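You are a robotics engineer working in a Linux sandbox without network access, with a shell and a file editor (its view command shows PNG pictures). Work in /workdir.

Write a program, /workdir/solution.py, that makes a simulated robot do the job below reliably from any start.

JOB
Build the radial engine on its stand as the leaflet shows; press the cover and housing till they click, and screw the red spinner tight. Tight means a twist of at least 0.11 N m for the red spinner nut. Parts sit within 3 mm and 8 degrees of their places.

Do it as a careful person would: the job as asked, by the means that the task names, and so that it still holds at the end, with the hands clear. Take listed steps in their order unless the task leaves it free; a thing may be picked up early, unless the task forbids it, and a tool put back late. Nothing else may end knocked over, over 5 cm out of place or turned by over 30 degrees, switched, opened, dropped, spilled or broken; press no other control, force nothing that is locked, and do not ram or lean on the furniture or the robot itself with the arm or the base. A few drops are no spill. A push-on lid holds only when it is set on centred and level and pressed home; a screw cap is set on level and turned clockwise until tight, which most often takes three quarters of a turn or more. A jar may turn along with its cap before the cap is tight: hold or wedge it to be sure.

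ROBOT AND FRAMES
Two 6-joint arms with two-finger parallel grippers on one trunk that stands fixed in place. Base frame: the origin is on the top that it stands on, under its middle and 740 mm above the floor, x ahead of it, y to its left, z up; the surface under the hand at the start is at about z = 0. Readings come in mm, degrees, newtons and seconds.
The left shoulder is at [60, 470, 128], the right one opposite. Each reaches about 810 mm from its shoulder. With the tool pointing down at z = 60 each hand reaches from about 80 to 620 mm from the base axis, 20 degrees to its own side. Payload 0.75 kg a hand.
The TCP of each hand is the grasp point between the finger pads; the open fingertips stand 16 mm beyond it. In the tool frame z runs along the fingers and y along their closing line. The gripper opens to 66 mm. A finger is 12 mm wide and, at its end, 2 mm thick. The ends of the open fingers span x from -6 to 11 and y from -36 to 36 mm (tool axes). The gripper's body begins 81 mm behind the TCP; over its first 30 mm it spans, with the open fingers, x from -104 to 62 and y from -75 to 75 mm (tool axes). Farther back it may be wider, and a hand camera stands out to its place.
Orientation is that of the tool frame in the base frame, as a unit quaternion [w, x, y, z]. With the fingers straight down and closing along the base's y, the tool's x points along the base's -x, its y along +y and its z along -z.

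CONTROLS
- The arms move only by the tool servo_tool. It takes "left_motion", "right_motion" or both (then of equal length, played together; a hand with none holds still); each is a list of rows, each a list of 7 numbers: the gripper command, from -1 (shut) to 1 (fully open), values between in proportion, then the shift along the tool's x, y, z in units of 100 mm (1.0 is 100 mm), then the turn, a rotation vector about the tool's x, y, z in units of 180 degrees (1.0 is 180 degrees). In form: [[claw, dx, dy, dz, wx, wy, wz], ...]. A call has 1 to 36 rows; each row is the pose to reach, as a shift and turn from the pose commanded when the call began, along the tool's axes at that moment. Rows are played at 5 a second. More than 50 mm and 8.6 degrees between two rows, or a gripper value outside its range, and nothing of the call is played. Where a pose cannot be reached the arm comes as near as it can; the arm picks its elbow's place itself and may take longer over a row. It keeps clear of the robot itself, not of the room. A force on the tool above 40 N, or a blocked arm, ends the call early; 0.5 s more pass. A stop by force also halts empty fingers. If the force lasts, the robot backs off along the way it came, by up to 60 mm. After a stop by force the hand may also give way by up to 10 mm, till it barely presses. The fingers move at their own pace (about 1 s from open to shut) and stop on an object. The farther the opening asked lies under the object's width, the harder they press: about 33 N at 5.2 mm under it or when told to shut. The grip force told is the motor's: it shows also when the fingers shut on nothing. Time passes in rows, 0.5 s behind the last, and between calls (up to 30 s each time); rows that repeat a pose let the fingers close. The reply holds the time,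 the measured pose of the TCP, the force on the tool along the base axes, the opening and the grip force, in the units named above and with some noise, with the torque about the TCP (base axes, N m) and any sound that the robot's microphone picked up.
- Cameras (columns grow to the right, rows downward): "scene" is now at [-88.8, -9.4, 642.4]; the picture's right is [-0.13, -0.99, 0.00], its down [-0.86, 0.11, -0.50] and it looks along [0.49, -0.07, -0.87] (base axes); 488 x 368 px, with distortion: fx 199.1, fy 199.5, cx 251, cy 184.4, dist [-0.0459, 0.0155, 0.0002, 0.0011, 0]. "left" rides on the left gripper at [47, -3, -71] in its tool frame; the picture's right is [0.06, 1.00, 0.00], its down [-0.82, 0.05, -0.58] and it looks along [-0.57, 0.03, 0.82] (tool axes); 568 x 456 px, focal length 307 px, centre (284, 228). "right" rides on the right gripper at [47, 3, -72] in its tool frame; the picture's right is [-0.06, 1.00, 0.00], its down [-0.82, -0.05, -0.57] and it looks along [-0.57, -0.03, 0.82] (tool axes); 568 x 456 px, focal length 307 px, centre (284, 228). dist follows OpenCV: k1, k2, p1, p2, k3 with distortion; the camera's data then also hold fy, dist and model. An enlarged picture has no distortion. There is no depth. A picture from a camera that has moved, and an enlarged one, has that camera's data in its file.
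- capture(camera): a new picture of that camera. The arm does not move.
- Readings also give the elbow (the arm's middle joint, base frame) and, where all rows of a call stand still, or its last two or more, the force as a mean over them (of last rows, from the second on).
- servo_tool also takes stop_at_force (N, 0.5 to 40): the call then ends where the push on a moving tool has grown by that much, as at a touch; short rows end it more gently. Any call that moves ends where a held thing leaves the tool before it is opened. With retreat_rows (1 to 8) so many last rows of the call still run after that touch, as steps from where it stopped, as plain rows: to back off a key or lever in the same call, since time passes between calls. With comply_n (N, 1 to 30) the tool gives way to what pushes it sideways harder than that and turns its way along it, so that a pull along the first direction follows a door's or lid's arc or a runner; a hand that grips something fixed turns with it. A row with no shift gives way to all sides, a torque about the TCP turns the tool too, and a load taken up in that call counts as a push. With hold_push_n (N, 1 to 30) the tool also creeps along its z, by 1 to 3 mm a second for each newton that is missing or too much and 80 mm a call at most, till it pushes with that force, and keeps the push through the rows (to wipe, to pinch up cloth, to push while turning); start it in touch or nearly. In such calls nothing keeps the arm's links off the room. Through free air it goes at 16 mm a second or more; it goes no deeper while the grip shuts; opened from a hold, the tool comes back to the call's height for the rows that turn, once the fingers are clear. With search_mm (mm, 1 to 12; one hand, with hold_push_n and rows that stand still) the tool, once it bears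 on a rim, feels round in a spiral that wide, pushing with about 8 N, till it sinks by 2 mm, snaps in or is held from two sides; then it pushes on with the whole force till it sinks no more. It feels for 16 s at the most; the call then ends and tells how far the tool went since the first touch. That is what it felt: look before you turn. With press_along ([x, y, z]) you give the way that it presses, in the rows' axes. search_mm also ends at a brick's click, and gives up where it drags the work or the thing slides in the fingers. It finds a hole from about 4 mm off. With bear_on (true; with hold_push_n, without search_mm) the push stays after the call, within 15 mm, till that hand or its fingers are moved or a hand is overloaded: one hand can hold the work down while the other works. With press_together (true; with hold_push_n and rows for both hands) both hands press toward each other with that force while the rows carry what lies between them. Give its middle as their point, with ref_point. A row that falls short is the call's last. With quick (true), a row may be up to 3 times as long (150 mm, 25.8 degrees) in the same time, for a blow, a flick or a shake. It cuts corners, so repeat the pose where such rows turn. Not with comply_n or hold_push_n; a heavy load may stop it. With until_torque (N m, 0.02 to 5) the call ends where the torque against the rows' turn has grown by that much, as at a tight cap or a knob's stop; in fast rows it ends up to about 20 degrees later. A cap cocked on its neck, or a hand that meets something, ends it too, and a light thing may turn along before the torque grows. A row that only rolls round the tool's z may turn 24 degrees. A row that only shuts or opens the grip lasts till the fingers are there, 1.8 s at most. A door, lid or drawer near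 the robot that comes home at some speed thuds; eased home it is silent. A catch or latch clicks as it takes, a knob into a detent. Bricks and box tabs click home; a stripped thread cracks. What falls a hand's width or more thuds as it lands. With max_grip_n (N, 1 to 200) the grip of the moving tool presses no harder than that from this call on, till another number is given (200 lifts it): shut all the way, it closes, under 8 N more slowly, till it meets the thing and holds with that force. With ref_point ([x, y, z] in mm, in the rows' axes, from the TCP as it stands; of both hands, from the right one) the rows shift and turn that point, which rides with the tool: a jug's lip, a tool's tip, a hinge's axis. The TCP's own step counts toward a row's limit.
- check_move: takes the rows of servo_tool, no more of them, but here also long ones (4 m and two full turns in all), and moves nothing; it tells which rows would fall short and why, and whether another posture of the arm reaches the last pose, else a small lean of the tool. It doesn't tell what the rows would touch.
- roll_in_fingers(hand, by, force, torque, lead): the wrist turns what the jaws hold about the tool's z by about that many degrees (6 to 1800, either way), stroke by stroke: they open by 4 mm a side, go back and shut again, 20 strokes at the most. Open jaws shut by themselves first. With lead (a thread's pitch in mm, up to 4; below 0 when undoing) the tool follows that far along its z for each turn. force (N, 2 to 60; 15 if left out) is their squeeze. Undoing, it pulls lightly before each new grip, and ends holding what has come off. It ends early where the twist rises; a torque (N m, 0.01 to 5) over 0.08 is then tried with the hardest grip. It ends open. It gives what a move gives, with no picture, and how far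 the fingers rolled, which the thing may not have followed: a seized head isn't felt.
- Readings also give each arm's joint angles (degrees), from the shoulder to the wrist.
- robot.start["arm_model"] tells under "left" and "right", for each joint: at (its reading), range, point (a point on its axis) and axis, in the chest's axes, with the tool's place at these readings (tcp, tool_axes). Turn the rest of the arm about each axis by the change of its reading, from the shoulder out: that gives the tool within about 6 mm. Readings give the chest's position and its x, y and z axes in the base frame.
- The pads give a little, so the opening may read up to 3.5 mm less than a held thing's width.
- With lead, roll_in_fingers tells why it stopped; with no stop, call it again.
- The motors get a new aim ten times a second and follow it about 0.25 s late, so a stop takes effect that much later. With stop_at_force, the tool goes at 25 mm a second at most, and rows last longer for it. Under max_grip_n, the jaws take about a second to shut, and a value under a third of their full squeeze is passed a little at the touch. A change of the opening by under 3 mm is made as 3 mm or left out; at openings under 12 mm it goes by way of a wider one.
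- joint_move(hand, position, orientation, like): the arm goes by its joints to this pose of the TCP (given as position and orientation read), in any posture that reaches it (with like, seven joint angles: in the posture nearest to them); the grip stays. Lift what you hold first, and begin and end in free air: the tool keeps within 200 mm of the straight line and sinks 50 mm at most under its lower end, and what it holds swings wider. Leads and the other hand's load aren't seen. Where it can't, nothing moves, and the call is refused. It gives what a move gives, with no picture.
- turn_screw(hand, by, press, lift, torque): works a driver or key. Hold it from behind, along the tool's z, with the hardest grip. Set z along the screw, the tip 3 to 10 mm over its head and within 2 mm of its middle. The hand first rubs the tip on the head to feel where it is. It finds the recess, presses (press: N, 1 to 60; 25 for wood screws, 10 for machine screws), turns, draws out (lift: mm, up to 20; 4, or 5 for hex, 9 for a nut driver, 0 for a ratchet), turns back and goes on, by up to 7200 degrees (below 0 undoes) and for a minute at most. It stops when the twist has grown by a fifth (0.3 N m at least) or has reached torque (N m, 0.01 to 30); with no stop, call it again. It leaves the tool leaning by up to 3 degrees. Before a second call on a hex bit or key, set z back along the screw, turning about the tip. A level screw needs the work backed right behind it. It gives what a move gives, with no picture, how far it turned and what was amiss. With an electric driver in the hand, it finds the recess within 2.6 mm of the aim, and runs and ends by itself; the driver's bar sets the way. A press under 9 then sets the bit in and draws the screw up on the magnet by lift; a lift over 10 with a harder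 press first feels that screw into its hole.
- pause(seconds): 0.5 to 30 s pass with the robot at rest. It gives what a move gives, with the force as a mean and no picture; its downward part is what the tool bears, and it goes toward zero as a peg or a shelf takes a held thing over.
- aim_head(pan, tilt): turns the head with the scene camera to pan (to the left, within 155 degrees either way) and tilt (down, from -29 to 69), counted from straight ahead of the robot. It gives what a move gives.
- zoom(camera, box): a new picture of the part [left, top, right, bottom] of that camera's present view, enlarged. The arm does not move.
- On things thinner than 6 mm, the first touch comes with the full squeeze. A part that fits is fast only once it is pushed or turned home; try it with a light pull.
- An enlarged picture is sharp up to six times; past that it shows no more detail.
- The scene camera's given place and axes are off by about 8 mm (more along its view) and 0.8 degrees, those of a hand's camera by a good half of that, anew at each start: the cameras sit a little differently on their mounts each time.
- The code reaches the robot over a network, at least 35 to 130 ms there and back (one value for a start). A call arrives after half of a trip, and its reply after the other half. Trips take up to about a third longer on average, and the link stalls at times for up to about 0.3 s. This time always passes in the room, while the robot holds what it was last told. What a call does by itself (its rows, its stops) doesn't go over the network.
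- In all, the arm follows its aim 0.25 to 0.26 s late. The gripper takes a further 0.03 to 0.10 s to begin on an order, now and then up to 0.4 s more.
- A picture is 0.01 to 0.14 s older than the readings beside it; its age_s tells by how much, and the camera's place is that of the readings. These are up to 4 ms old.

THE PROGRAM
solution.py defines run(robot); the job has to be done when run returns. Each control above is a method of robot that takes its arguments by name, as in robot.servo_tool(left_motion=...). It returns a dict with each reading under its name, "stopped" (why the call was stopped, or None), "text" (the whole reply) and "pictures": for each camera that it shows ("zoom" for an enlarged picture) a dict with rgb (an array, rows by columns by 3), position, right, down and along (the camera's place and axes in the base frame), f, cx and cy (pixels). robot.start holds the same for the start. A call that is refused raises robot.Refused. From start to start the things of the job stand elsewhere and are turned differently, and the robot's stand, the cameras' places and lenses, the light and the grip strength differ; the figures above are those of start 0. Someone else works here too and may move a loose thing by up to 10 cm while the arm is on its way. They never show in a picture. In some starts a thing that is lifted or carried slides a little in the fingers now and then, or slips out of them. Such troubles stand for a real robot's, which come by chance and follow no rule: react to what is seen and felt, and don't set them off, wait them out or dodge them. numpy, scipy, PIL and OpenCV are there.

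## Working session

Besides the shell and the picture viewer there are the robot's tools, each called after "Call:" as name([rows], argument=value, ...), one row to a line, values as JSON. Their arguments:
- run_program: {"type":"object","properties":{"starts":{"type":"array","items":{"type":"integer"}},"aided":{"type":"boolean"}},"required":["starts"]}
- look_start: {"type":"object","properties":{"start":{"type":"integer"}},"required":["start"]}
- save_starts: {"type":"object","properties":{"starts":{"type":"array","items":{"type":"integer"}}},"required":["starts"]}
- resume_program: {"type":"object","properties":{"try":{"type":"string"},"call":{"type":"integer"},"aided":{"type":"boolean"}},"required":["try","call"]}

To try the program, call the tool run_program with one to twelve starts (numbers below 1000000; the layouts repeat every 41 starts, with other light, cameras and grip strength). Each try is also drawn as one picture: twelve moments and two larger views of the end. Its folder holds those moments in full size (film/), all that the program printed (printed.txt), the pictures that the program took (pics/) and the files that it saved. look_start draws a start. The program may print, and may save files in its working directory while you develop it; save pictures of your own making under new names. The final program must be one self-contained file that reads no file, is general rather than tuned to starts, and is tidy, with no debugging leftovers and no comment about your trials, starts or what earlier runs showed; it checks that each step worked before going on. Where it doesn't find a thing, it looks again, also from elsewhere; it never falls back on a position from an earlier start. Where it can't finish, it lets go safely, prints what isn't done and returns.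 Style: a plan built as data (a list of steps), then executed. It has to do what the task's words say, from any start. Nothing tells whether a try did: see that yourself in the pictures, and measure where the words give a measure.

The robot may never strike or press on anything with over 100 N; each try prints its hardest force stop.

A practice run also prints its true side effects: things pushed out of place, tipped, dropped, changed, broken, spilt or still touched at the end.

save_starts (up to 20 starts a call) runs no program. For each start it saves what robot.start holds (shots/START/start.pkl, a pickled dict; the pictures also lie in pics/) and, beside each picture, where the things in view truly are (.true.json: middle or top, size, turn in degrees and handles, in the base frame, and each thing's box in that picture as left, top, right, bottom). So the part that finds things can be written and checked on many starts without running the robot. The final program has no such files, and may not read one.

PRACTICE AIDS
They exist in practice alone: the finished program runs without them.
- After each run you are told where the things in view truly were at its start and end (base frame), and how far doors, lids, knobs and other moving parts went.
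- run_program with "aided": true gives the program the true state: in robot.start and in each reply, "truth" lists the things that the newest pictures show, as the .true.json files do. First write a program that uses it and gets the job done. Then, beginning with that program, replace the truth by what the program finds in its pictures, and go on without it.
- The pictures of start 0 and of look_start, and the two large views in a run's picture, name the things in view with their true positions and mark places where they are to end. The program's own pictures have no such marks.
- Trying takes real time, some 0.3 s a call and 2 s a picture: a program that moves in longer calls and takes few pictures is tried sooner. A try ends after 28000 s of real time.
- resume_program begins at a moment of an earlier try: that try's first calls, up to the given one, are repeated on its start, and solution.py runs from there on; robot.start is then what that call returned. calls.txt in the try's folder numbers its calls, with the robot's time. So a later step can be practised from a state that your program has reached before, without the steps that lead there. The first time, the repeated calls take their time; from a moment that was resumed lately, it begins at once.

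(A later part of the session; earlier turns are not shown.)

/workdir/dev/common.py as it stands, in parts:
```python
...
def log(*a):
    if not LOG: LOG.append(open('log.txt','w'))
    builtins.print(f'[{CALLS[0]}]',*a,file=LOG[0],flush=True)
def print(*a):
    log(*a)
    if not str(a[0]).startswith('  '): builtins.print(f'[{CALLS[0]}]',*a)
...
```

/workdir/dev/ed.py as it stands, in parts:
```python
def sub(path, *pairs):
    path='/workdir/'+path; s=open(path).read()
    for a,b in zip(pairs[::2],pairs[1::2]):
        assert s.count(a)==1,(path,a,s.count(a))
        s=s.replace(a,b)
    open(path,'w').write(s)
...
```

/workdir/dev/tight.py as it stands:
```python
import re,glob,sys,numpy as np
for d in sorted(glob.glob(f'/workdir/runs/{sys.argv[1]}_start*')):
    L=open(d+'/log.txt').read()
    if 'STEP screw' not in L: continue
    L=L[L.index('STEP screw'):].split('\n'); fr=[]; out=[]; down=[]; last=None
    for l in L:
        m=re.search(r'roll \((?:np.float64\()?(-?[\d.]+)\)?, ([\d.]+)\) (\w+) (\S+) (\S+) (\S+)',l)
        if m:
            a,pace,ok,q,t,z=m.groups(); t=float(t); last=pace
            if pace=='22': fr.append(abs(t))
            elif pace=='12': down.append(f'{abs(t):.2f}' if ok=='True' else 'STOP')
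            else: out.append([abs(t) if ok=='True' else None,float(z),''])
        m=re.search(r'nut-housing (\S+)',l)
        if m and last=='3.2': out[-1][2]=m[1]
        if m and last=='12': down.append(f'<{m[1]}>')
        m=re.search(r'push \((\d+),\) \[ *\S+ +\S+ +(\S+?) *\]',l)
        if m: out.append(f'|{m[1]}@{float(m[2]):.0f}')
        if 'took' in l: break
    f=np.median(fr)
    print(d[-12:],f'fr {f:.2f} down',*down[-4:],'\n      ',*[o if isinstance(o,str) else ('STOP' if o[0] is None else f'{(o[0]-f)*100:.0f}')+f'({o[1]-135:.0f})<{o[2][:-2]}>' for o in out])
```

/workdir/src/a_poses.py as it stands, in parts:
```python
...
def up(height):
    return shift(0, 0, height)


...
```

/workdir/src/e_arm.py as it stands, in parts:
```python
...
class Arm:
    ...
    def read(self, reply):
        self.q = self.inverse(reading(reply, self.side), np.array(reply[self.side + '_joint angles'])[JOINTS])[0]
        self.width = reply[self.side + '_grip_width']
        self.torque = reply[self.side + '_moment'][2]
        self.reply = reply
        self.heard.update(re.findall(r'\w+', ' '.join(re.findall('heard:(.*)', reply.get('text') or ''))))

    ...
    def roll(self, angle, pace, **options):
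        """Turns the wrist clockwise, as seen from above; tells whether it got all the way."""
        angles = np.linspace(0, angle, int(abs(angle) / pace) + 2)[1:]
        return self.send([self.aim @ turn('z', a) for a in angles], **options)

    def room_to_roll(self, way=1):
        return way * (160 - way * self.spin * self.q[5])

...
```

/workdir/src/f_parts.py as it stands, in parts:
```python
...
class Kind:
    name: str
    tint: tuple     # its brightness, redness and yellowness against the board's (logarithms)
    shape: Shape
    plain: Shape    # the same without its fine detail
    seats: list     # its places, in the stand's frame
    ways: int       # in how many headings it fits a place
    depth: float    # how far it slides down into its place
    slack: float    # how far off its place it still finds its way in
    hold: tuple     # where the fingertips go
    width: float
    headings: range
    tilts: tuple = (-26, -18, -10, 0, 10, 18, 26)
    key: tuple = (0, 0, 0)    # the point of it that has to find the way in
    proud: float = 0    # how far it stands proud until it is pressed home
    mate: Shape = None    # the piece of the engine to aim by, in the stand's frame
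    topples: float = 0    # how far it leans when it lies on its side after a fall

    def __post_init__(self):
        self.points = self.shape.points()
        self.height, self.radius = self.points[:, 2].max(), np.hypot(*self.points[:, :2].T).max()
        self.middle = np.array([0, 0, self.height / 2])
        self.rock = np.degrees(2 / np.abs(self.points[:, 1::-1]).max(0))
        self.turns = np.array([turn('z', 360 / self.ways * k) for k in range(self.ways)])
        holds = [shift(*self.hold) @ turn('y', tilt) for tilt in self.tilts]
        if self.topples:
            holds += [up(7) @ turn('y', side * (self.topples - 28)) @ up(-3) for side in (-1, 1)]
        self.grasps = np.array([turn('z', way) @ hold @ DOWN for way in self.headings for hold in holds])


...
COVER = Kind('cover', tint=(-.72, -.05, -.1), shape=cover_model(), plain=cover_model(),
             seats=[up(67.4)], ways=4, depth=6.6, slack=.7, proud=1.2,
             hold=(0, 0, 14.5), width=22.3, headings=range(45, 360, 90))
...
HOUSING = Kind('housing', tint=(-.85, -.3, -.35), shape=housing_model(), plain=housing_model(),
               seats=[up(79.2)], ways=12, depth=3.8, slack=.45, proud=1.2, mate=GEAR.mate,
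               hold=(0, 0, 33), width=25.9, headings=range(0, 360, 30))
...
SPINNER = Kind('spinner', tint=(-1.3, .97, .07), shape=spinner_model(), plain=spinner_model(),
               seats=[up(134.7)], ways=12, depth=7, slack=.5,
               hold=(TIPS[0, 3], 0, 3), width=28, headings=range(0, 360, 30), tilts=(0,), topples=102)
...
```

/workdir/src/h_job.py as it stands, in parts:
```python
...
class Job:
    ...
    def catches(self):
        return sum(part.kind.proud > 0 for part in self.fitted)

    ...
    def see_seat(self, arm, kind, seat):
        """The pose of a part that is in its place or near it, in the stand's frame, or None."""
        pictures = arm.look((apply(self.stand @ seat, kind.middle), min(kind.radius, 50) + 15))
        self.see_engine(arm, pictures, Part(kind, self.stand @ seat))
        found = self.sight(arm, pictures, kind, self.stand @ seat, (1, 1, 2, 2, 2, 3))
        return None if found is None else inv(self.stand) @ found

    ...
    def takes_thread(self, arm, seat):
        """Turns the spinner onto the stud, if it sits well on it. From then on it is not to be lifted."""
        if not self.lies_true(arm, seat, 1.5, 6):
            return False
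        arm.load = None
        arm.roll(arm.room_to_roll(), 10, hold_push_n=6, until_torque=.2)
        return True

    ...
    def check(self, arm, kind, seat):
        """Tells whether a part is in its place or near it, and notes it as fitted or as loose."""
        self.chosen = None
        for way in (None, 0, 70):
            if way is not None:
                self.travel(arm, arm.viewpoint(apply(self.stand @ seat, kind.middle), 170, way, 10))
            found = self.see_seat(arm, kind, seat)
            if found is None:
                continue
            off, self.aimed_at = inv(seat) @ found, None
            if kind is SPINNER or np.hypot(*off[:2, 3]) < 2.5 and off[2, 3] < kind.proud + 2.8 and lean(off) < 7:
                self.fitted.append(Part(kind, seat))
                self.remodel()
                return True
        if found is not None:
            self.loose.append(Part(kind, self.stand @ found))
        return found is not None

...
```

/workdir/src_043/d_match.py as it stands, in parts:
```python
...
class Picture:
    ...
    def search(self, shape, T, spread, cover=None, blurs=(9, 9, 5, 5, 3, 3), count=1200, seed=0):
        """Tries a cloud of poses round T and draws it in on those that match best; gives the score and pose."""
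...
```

View /workdir/runs/047_start298/film.png

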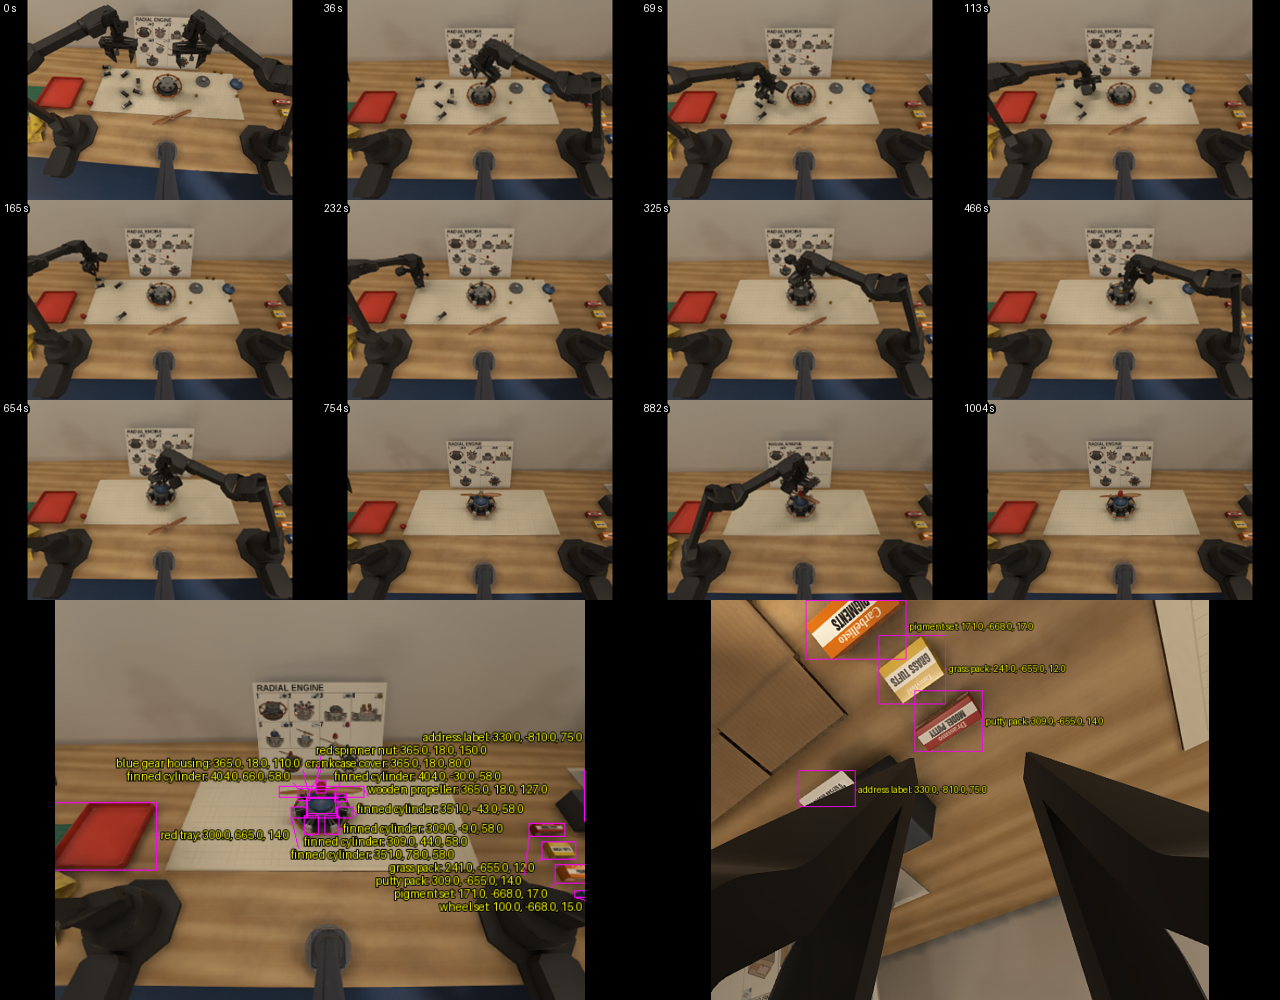

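```bash
cd /workdir && for s in 288 296; do echo == $s; sed -n '/STEP screw/,/took/p' runs/047_start$s/log.txt | grep -E 'roll|YAWS|push|seat \[|grip' | cut -c1-210 | tail -42; done; cat dev/x_ramp.py
```

```text
== 288
[665]    seat [-0.06 -0.06  0.    0.09 -0.21 -1.53]
[666]    grip (48,) 47.7
[667]    roll (np.float64(-106.6366816376821), 22) True -54.3 -0.08 133.1
[668]    roll (np.float64(-107.14103358920275), 22) True 52.8 -0.09 133.2
[669]    roll (np.float64(-107.20116593510932), 22) True 160.1 -0.07 131.9
[672]    grip (0,) 26.7
[673]    roll (np.float64(320.31674001001977), 12) True -159.6 0.07 136.3
[674]       YAWS {'propeller': (-67.0, 127.0), 'cover': (-178.0, 80.0), 'housing': (105.0, 110.0), 'nut': (96.0, 151.0)} nut-housing 351.0
[676]    grip (48,) 47.4
[678]    seat [-0.04 -0.2  -0.03  0.19 -0.17 -2.49]
[679]    grip (48,) 47.4
[680]    roll (np.float64(-106.61887069823679), 22) True -54.1 -0.16 131.7
[681]    roll (np.float64(-107.03899661936028), 22) True 53.0 -0.11 132.9
[682]    roll (np.float64(-107.00756032781797), 22) True 159.9 -0.11 132.4
[685]    grip (0,) 25.8
[686]    roll (np.float64(295.6867865598909), 12) True -135.2 0.27 132.7
[687]       YAWS {'propeller': (-67.0, 127.0), 'cover': (-179.0, 80.0), 'housing': (103.0, 110.0), 'nut': (167.0, 150.0)} nut-housing 64.0
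[689]    grip (48,) 47.7
[691]    seat [-0.01 -0.09  0.01  0.14 -0.01 -0.94]
[692]    grip (48,) 47.7
[693]    roll (np.float64(-98.51816891147264), 22) True -37.6 -0.08 132.0
[694]    roll (np.float64(-98.7791050457373), 22) True 61.3 -0.07 132.9
[695]    roll (np.float64(-98.74170881812728), 22) True 159.6 -0.1 133.1
[698]    grip (0,) 26.4
[699]    push (9,) [384.38   4.28 138.85] [-0.2 -1.7 12.5]
[700]    roll (25, 3.2) True 135.8 0.18 137.9
[701]       YAWS {'propeller': (-180.0, 127.0), 'cover': (178.0, 80.0), 'housing': (90.0, 110.0), 'nut': (150.0, 150.0)} nut-housing 60.0
[702]    roll (25, 3.2) True 110.4 0.18 136.3
[703]       YAWS {'propeller': (165.0, 127.0), 'cover': (177.0, 80.0), 'housing': (73.0, 110.0), 'nut': (130.0, 150.0)} nut-housing 57.0
[704]    roll (25, 3.2) True 85.3 0.21 135.7
[705]       YAWS {'propeller': (148.0, 127.0), 'cover': (177.0, 80.0), 'housing': (52.0, 110.0), 'nut': (109.0, 150.0)} nut-housing 57.0
[707]    grip (48,) 48.3
[708]    roll (np.float64(-24.888488605343724), 22) True 109.0 -0.12 130.2
[709]    roll (np.float64(-25.478712362372526), 22) True 134.5 -0.09 131.2
[710]    roll (np.float64(-25.476825437136227), 22) True 160.2 -0.09 131.9
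[713]    grip (0,) 26.4
[714]    push (9,) [384.43   4.88 137.73] [ 2.3 -5.3 12.1]
[715]    roll (25, 3.2) True 136.3 0.2 136.8
[716]       YAWS {'propeller': (-166.0, 127.0), 'cover': (177.0, 80.0), 'housing': (35.0, 110.0), 'nut': (92.0, 150.0)} nut-housing 57.0
[717]    roll (25, 3.2) True 111.1 0.2 134.7
[718]       YAWS {'propeller': (-177.0, 127.0), 'cover': (177.0, 80.0), 'housing': (23.0, 110.0), 'nut': (80.0, 150.0)} nut-housing 57.0
[720]    grip (36.4,) 36.6
== 296
[708]       YAWS {'propeller': (173.0, 127.0), 'cover': (0.0, 80.0), 'housing': (19.0, 110.0), 'nut': (-74.0, 152.0)} nut-housing 267.0
[710]    grip (48,) 47.7
[712]    seat [-0.25 -0.2  -0.08  0.17 -0.36  4.55]
[713]    grip (48,) 47.7
[714]    roll (np.float64(-106.53855596718718), 22) True -53.7 -0.1 135.5
[715]    roll (np.float64(-106.86973382315499), 22) True 53.3 -0.07 132.3
[716]    roll (np.float64(-106.70767300309258), 22) True 160.2 -0.1 134.7
[723]    grip (0,) 25.9
[724]    roll (np.float64(320.23405949648895), 12) True -159.6 0.14 137.4
[725]       YAWS {'propeller': (173.0, 127.0), 'cover': (0.0, 80.0), 'housing': (19.0, 110.0), 'nut': (-37.0, 151.0)} nut-housing 304.0
[727]    grip (48,) 47.9
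[729]    seat [-0.22 -0.38  0.06  0.15 -0.35 -1.07]
[730]    grip (48,) 47.9
[731]    roll (np.float64(-106.59380407314676), 22) True -54.0 -0.09 132.8
[732]    roll (np.float64(-107.01014126544946), 22) True 52.8 -0.08 132.7
[733]    roll (np.float64(-107.17708165618856), 22) True 160.3 -0.09 132.6
[740]    grip (0,) 26.1
[741]    roll (np.float64(238.29067149709488), 12) True -77.7 0.1 134.8
[742]       YAWS {'propeller': (-16.0, 127.0), 'cover': (0.0, 80.0), 'housing': (19.0, 110.0), 'nut': (81.0, 150.0)} nut-housing 62.0
[744]    grip (48,) 47.9
[746]    seat [-0.12 -0.27  0.27  0.14  0.23  1.49]
[747]    grip (48,) 47.9
[748]    roll (np.float64(-79.339244770831), 22) True 1.0 -0.1 132.6
[749]    roll (np.float64(-79.51051280047488), 22) True 80.1 -0.12 133.4
[750]    roll (np.float64(-79.9493611524677), 22) True 160.2 -0.13 133.4
[753]    grip (0,) 26.8
[754]    push (9,) [371.94   9.11 137.98] [ 2.3 -4.2 10.9]
[755]    roll (25, 3.2) True 135.8 0.2 137.9
[756]       YAWS {'propeller': (175.0, 127.0), 'cover': (0.0, 80.0), 'housing': (18.0, 110.0), 'nut': (58.0, 150.0)} nut-housing 40.0
[757]    roll (25, 3.2) True 110.5 0.15 136.4
[758]       YAWS {'propeller': (167.0, 127.0), 'cover': (-2.0, 80.0), 'housing': (10.0, 110.0), 'nut': (39.0, 150.0)} nut-housing 29.0
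[759]    roll (25, 3.2) True 85.8 0.22 134.7
[760]       YAWS {'propeller': (159.0, 127.0), 'cover': (-2.0, 80.0), 'housing': (1.0, 110.0), 'nut': (25.0, 150.0)} nut-housing 24.0
[762]    grip (48,) 47.7
[763]    roll (np.float64(-24.850490662244795), 22) True 109.8 -0.15 129.6
[764]    roll (np.float64(-25.08164187197047), 22) True 135.0 -0.13 129.3
[765]    roll (np.float64(-25.038681168544855), 22) True 159.9 -0.11 130.0
[768]    grip (0,) 25.7
[769]    push (9,) [371.91   9.77 133.51] [ 4.5 -7.7 13.4]
[770]    roll (25, 3.2) False 146.6 -0.22 133.1
[771]       YAWS {'propeller': (-151.0, 127.0), 'cover': (-2.0, 80.0), 'housing': (-8.0, 110.0), 'nut': (16.0, 150.0)} nut-housing 24.0
[773]    grip (35.7,) 35.6
def screw(self):
    arm = self.reach_round(self.on_engine(SPINNER)[0], up(4) @ SPINNER.grasps, SPINNER.width + 20)
    height, frictions = self.spinner_height(arm, 4), []
    for _ in range(8):
        if height < .7:
            break
        frictions += self.regrip(arm, height)
        arm.roll(min(arm.room_to_roll(), (height-.5) * 290), 12, until_torque=.13)
        arm.grip(SPINNER.width + 20)
        height = self.spinner_height(arm, max(height - 1.1, 0))
    log('BASELINE')
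    self.regrip(arm,1); arm.grip(48)
    pass
    for force,n in ((10,9),(14,3),(18,3),(22,2),(26,2)):
        log('FORCE',force)
        self.regrip(arm,4)
        if force: arm.push(force)
        for _ in range(n):
            arm.roll(25,3.2,**(dict(hold_push_n=force) if force else {}))
            log('        F',force_(arm),arm.reply['left_moment'],arm.reply['left_grip_force'])
        arm.relax()
    log('UNDO')
    self.regrip(arm,4); arm.grip(48); _roll(arm,200,22); arm.grip(0); arm.push(22)
    for _ in range(5):
        _roll(arm,-15,3.2,hold_push_n=22); _yaws(arm.robot)
    self.let_go(arm)
    raise Halt
force_=force
for i,st in enumerate(PLAN):
    if st[1] is Job.screw: PLAN[i]=(st[0],screw)
```

```bash
cd /workdir; grep -l 'FORCE' runs/*/log.txt; for f in $(grep -l 'FORCE' runs/*/log.txt | tail -4); do echo == $f; sed -n '/BASELINE/,$p' $f | grep -E 'FORCE|UNDO|roll \(-?(25|15), 3.2|YAWS' | sed -E "s/.*YAWS.*'cover': \(([-0-9.]+).*'housing': \(([-0-9.]+).*nut-housing (.*)/ c\1 h\2 rel \3;/; s/.*roll \(25, 3.2\) (\w+) \S+ (\S+) (\S+)/ T\2/; s/.*(FORCE.*|UNDO)/\n\1/" | tr -d '\n' | sed 's/FORCE/\nFORCE/g; s/UNDO/\nUNDO/' | cut -c1-420; echo; done
```

```text
runs/038_start86/log.txt
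runs/039_start86/log.txt
== runs/038_start86/log.txt
 T0.06 T0.12 T0.1 T0.09 T0.1 T0.09 T0.11 T0.1
FORCE 0 T0.06 c0.0 h-105.0 rel 39.0; T0.11 c0.0 h-105.0 rel 14.0; T0.18 c0.0 h-105.0 rel 350.0; T0.07 c0.0 h-105.0 rel 325.0; T0.19 c0.0 h-107.0 rel 302.0; T0.26 c-3.0 h-118.0 rel 291.0; T0.31 c-5.0 h-133.0 rel 291.0; T0.21 c-6.0 h-142.0 rel 291.0; T0.23 c-7.0 h-149.0 rel 291.0; T-0.09 c-9.0 h-157.0 rel 292.0; T0.1 c-9.0 h-157.0 rel 292.0; T0.1 c-9.0 h-157.0 rel 292.0;
FORCE 0

== runs/039_start86/log.txt

FORCE 10 T0.13 c1.0 h-105.0 rel 95.0; T0.13 c1.0 h-105.0 rel 69.0; T0.14 c1.0 h-105.0 rel 45.0; T0.14 c1.0 h-105.0 rel 20.0; T0.14 c1.0 h-105.0 rel 354.0; T0.15 c1.0 h-105.0 rel 329.0; T0.21 c0.0 h-106.0 rel 305.0; T0.23 c-3.0 h-116.0 rel 291.0; T0.24 c-3.0 h-122.0 rel 291.0;
FORCE 14 T0.28 c-3.0 h-130.0 rel 291.0; T0.21 c-3.0 h-139.0 rel 291.0; T0.07 c-3.0 h-145.0 rel 291.0;
FORCE 18 T0.05 c-3.0 h-150.0 rel 291.0; T0.3 c-3.0 h-157.0 rel 291.0; T0.25 c-3.0 h-165.0 rel 291.0;
FORCE 22 T0.31 c-3.0 h-169.0 rel 291.0; T0.06 c-3.0 h-174.0 rel 291.0;
FORCE 26 T0.28 c-3.0 h-177.0 rel 291.0; T0.36 c-3.0 h172.0 rel 291.0;
UNDO[860]    roll (-15, 3.2) True -27.4 -0.32 130.7 c-2.0 h174.0 rel 296.0;[862]    roll (-15, 3.2) True -12.3 -0.35 130.8 c-1.0 h179.0 rel 306.0;[864]    roll (-15, 3.2) True 2.7 -0.25 131.1 c1.0 h-177.0 rel 316.0;[866]    roll (-15, 3.2) True 17.8 -0.28 130.9 c2.0 h-174.0 rel 328.0;[868]    roll (-15, 3.2) True 32.9 -0.29 130.9 c3.0 h-171.0 rel 340.0;
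```

```bash
cd /workdir && for r in 040 041 042 043; do python3 dev/tight.py $r | paste - - | sed 's/  */ /g' | cut -c1-230; done
```

```text
040_start123 fr 0.11 down 0.14 <49.0> STOP <144.0> 	 |9@136 STOP(-0)<141> STOP(0)<141> STOP(0)<140>
040_start124 fr 0.10 down 0.13 <9.0> 0.11 <9.0> 	 |9@138 14(2)<7> 12(2)<358> 8(1)<357> 10(1)<358> 5(1)<357> 4(1)<357> 16(0)<357> 16(0)<357>
040_start125 fr 0.09 down 0.11 <113.0> 0.14 <226.0> 	 |9@137 -6(1)<212> 21(0)<196> 31(-1)<190> 23(-1)<190>
040_start126 fr 0.10 down 0.17 <45.0> 0.24 <116.0> 	 |9@135 11(-1)<115> 23(-2)<115> 26(-2)<114> 22(-3)<115>
040_start127 fr 0.08 down 0.25 <15.0> STOP <276.0> 	 |9@135 16(-3)<276> 17(-4)<275> |9@137 STOP(1)<276>
040_start131 fr 0.09 down 0.12 <42.0> 0.09 <209.0> 	 |9@136 0(0)<187> 2(0)<162> 12(0)<139> 12(-0)<125> STOP(-0)<124>
040_start132 fr 0.10 down 0.07 <311.0> STOP <41.0> 	 |9@138 14(1)<39> 14(0)<39> 14(-0)<39>
040_start137 fr 0.08 down 0.12 <300.0> 0.10 <340.0> 	 |9@136 1(1)<314> 4(1)<289> 2(1)<264> 2(0)<238> 6(0)<213> 4(0)<187> 5(-0)<161> 2(-0)<135> 3(-1)<107> 15(-1)<83> 39(-2)<75> 5(-4)<75> |9@132 STOP(-4)<75>
040_start138 fr 0.11 down 0.12 <331.0> STOP <53.0> 	 |9@135 16(0)<50> 18(-2)<50> 18(-3)<50>
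040_start139 fr 0.10 down 0.08 <98.0> 0.15 <216.0> 	 |9@135 10(-0)<200> 8(-1)<185> 18(-2)<176> 16(-3)<176> 24(-3)<176>
040_start140 fr 0.08 down 0.12 <234.0> 0.14 <46.0> 	 |9@135 3(-0)<22> 6(-0)<357> 18(-1)<333> 38(-2)<324> 54(-3)<324>
040_start142 fr 0.10 down 0.14 <188.0> 0.10 <226.0> 	 |9@135 3(-1)<210> 1(-1)<185> 3(-1)<160> 2(-1)<135> 2(-1)<109> 2(-2)<84> 5(-2)<59> 4(-2)<34> 0(-2)<9> -4(-2)<344> 11(-2)<320> 25(-3)<303> |9@135 21(-2)<303>
041_start139 fr 0.11 down 0.12 <51.0> 0.14 <183.0> 	 |9@134 1(-1)<166> 12(-2)<145> 22(-2)<138> 22(-2)<139> STOP(-2)<138>
041_start140 fr 0.07 down 0.12 <260.0> 0.13 <258.0> 	 |9@133 8(-2)<258> 8(-2)<257> 6(-2)<257> 6(-2)<257> 10(-3)<257> 10(-3)<257> 13(-3)<257> 8(-3)<257> 9(-3)<256> 11(-4)<252> 13(-4)<247> 30(-4)<245>
041_start166 fr 0.07 down 0.10 <14.0> STOP <114.0> 	 |9@137 14(1)<114> 20(0)<114> 22(-1)<114>
041_start167 fr 0.10 down 0.14 <48.0> 0.18 <145.0> 	 |9@132 16(-3)<127> 17(-3)<121> 13(-5)<122>
041_start169 fr 0.09 down 0.16 <345.0> STOP <46.0> 	 |9@138 8(2)<42> 21(1)<41> 10(-1)<42> |9@133 7(-4)<42> 15(-5)<41> |9@136 STOP(1)<42>
041_start170 fr 0.12 down 0.11 <1.0> STOP <90.0> 	 |9@138 15(3)<88> 27(2)<87>
041_start171 fr 0.09 down 0.14 <182.0> 0.11 <297.0> 	 |9@136 11(1)<285> 13(-0)<276> 11(-1)<268> 20(-1)<268> 17(-2)<268>
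041_start175 fr 0.08 down 0.10 <152.0> STOP <216.0> 	 |9@136 15(0)<215> 22(0)<215> 22(-0)<216>
041_start176 fr 0.10 down 0.17 <228.0> 0.31 <287.0> 	 |9@136 14(-0)<287> 14(-1)<287> 16(-2)<288>
041_start177 fr 0.09 down 0.11 <332.0> 0.15 <70.0> 	 |9@134 9(-1)<60> 20(-2)<50> 22(-3)<51> 17(-4)<51>
041_start182 fr 0.09 down STOP <219.0> STOP <219.0> 	 |9@139 14(4)<217> 9(3)<218> 17(3)<218> 15(1)<217>
042_start174 fr 0.10 down 0.14 <73.0> 0.14 <272.0> 	 |9@137 4(2)<252> 4(2)<228> 3(2)<203> 9(1)<182> 10(1)<170> 20(0)<170> 20(-1)<170> |9@136 12(-0)<169>
042_start205 fr 0.11 down 0.12 <355.0> 0.11 <107.0> 	 |9@137 9(1)<89> 18(1)<71> 18(1)<66> 24(0)<66>
042_start206 fr 0.09 down 0.09 <208.0> 0.11 <28.0> 	 |9@135 2(-0)<4> 2(-0)<339> 3(-0)<313> 15(-0)<290> 15(-1)<279> 14(-3)<278>
042_start208 fr 0.11 down 0.15 <39.0> STOP <121.0> 	 |9@137 19(-1)<121> 1(-4)<121> |9@136 20(-1)<121> 10(-5)<121> |9@136 16(-1)<121>
042_start211 fr 0.11 down STOP <72.0> STOP <76.0> 	 |9@138 -4(0)<72> STOP(-1)<72> |9@137 2(-1)<72> 4(-4)<72> |9@135 -1(-3)<72> 12(-6)<72>
042_start212 fr 0.08 down 0.12 <186.0> STOP <279.0> 	 |9@135 12(-0)<277> 20(-1)<274> 22(-1)<274>
042_start214 fr 0.09 down 0.16 <265.0> 0.21 <10.0> 	 |9@137 16(2)<357> 13(2)<353> 20(1)<353>
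042_start216 fr 0.08 down 0.11 <140.0> STOP <205.0> 	 |9@138 16(1)<204> 22(0)<205> 15(-1)<205>
042_start218 fr 0.08 down STOP <131.0> STOP <133.0> 	 |9@137 6(1)<126> 18(-1)<126> |9@138 11(1)<126> 16(1)<126> 16(-0)<125>
042_start219 fr 0.08 down 0.07 <327.0> 0.13 <5.0> 	 |9@137 -1(2)<340> 1(1)<315> 3(1)<290> 5(1)<264> 6(1)<238> 0(1)<213> 0(1)<188> 4(0)<162> 2(0)<136> 12(0)<113> 21(-0)<102> 19(-0)<102>
042_start221 fr 0.09 down 0.10 <145.0> 0.14 <262.0> 	 |9@134 12(-1)<244> 26(-1)<230>
042_start223 fr 0.08 down STOP <221.0> STOP <221.0> 	 |9@136 STOP(1)<221> STOP(1)<222>
043_start207 fr 0.10 down 0.13 <17.0> STOP <95.0> 	 |9@136 STOP(-1)<95> STOP(-1)<95>
043_start209 fr 0.07 down 0.08 <267.0> 0.25 <346.0> 	 |9@138 19(1)<343> 15(-2)<342> |9@136 5(-0)<343> 19(-1)<343>
043_start210 fr 0.08 down 0.09 <227.0> STOP <88.0> 	 |9@138 15(2)<88> 14(0)<88> 11(-1)<88> |9@138 STOP(2)<88>
043_start213 fr 0.08 down 0.11 <88.0> STOP <161.0> 	 |9@137 16(1)<160> 12(0)<161> 22(-2)<160>
043_start215 fr 0.10 down 0.16 <75.0> STOP <151.0> 	 |9@138 11(1)<149> 19(0)<148> |9@133 17(-2)<149> 16(-2)<148>
043_start217 fr 0.10 down 0.16 <45.0> STOP <131.0> 	 |9@134 STOP(-1)<130> STOP(-1)<130>
043_start220 fr 0.11 down 0.10 <285.0> STOP <3.0> 	 |9@138 8(2)<3> 4(-1)<3> |9@138 12(1)<3> 16(0)<2> |9@135 STOP(-1)<3>
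043_start222 fr 0.08 down 0.11 <176.0> 0.19 <245.0> 	 |9@136 11(-0)<245> 1(-4)<245> |9@135 STOP(0)<245> STOP(0)<245>
043_start224 fr 0.10 down 0.13 <224.0> STOP <312.0> 	 |9@135 STOP(-1)<312> 28(-2)<312>
043_start246 fr 0.11 down 0.13 <140.0> 0.18 <205.0> 	 |9@135 STOP(-0)<205> STOP(-0)<205>
043_start247 fr 0.09 down 0.11 <247.0> STOP <323.0> 	 |9@138 13(2)<323> 10(1)<322> 7(-0)<322> |9@133 7(-3)<322> 16(-3)<322> 27(-5)<323>
043_start253 fr 0.08 down 0.15 <137.0> 0.17 <227.0> 	 |9@136 12(1)<214> 18(1)<210> 22(0)<210>
```

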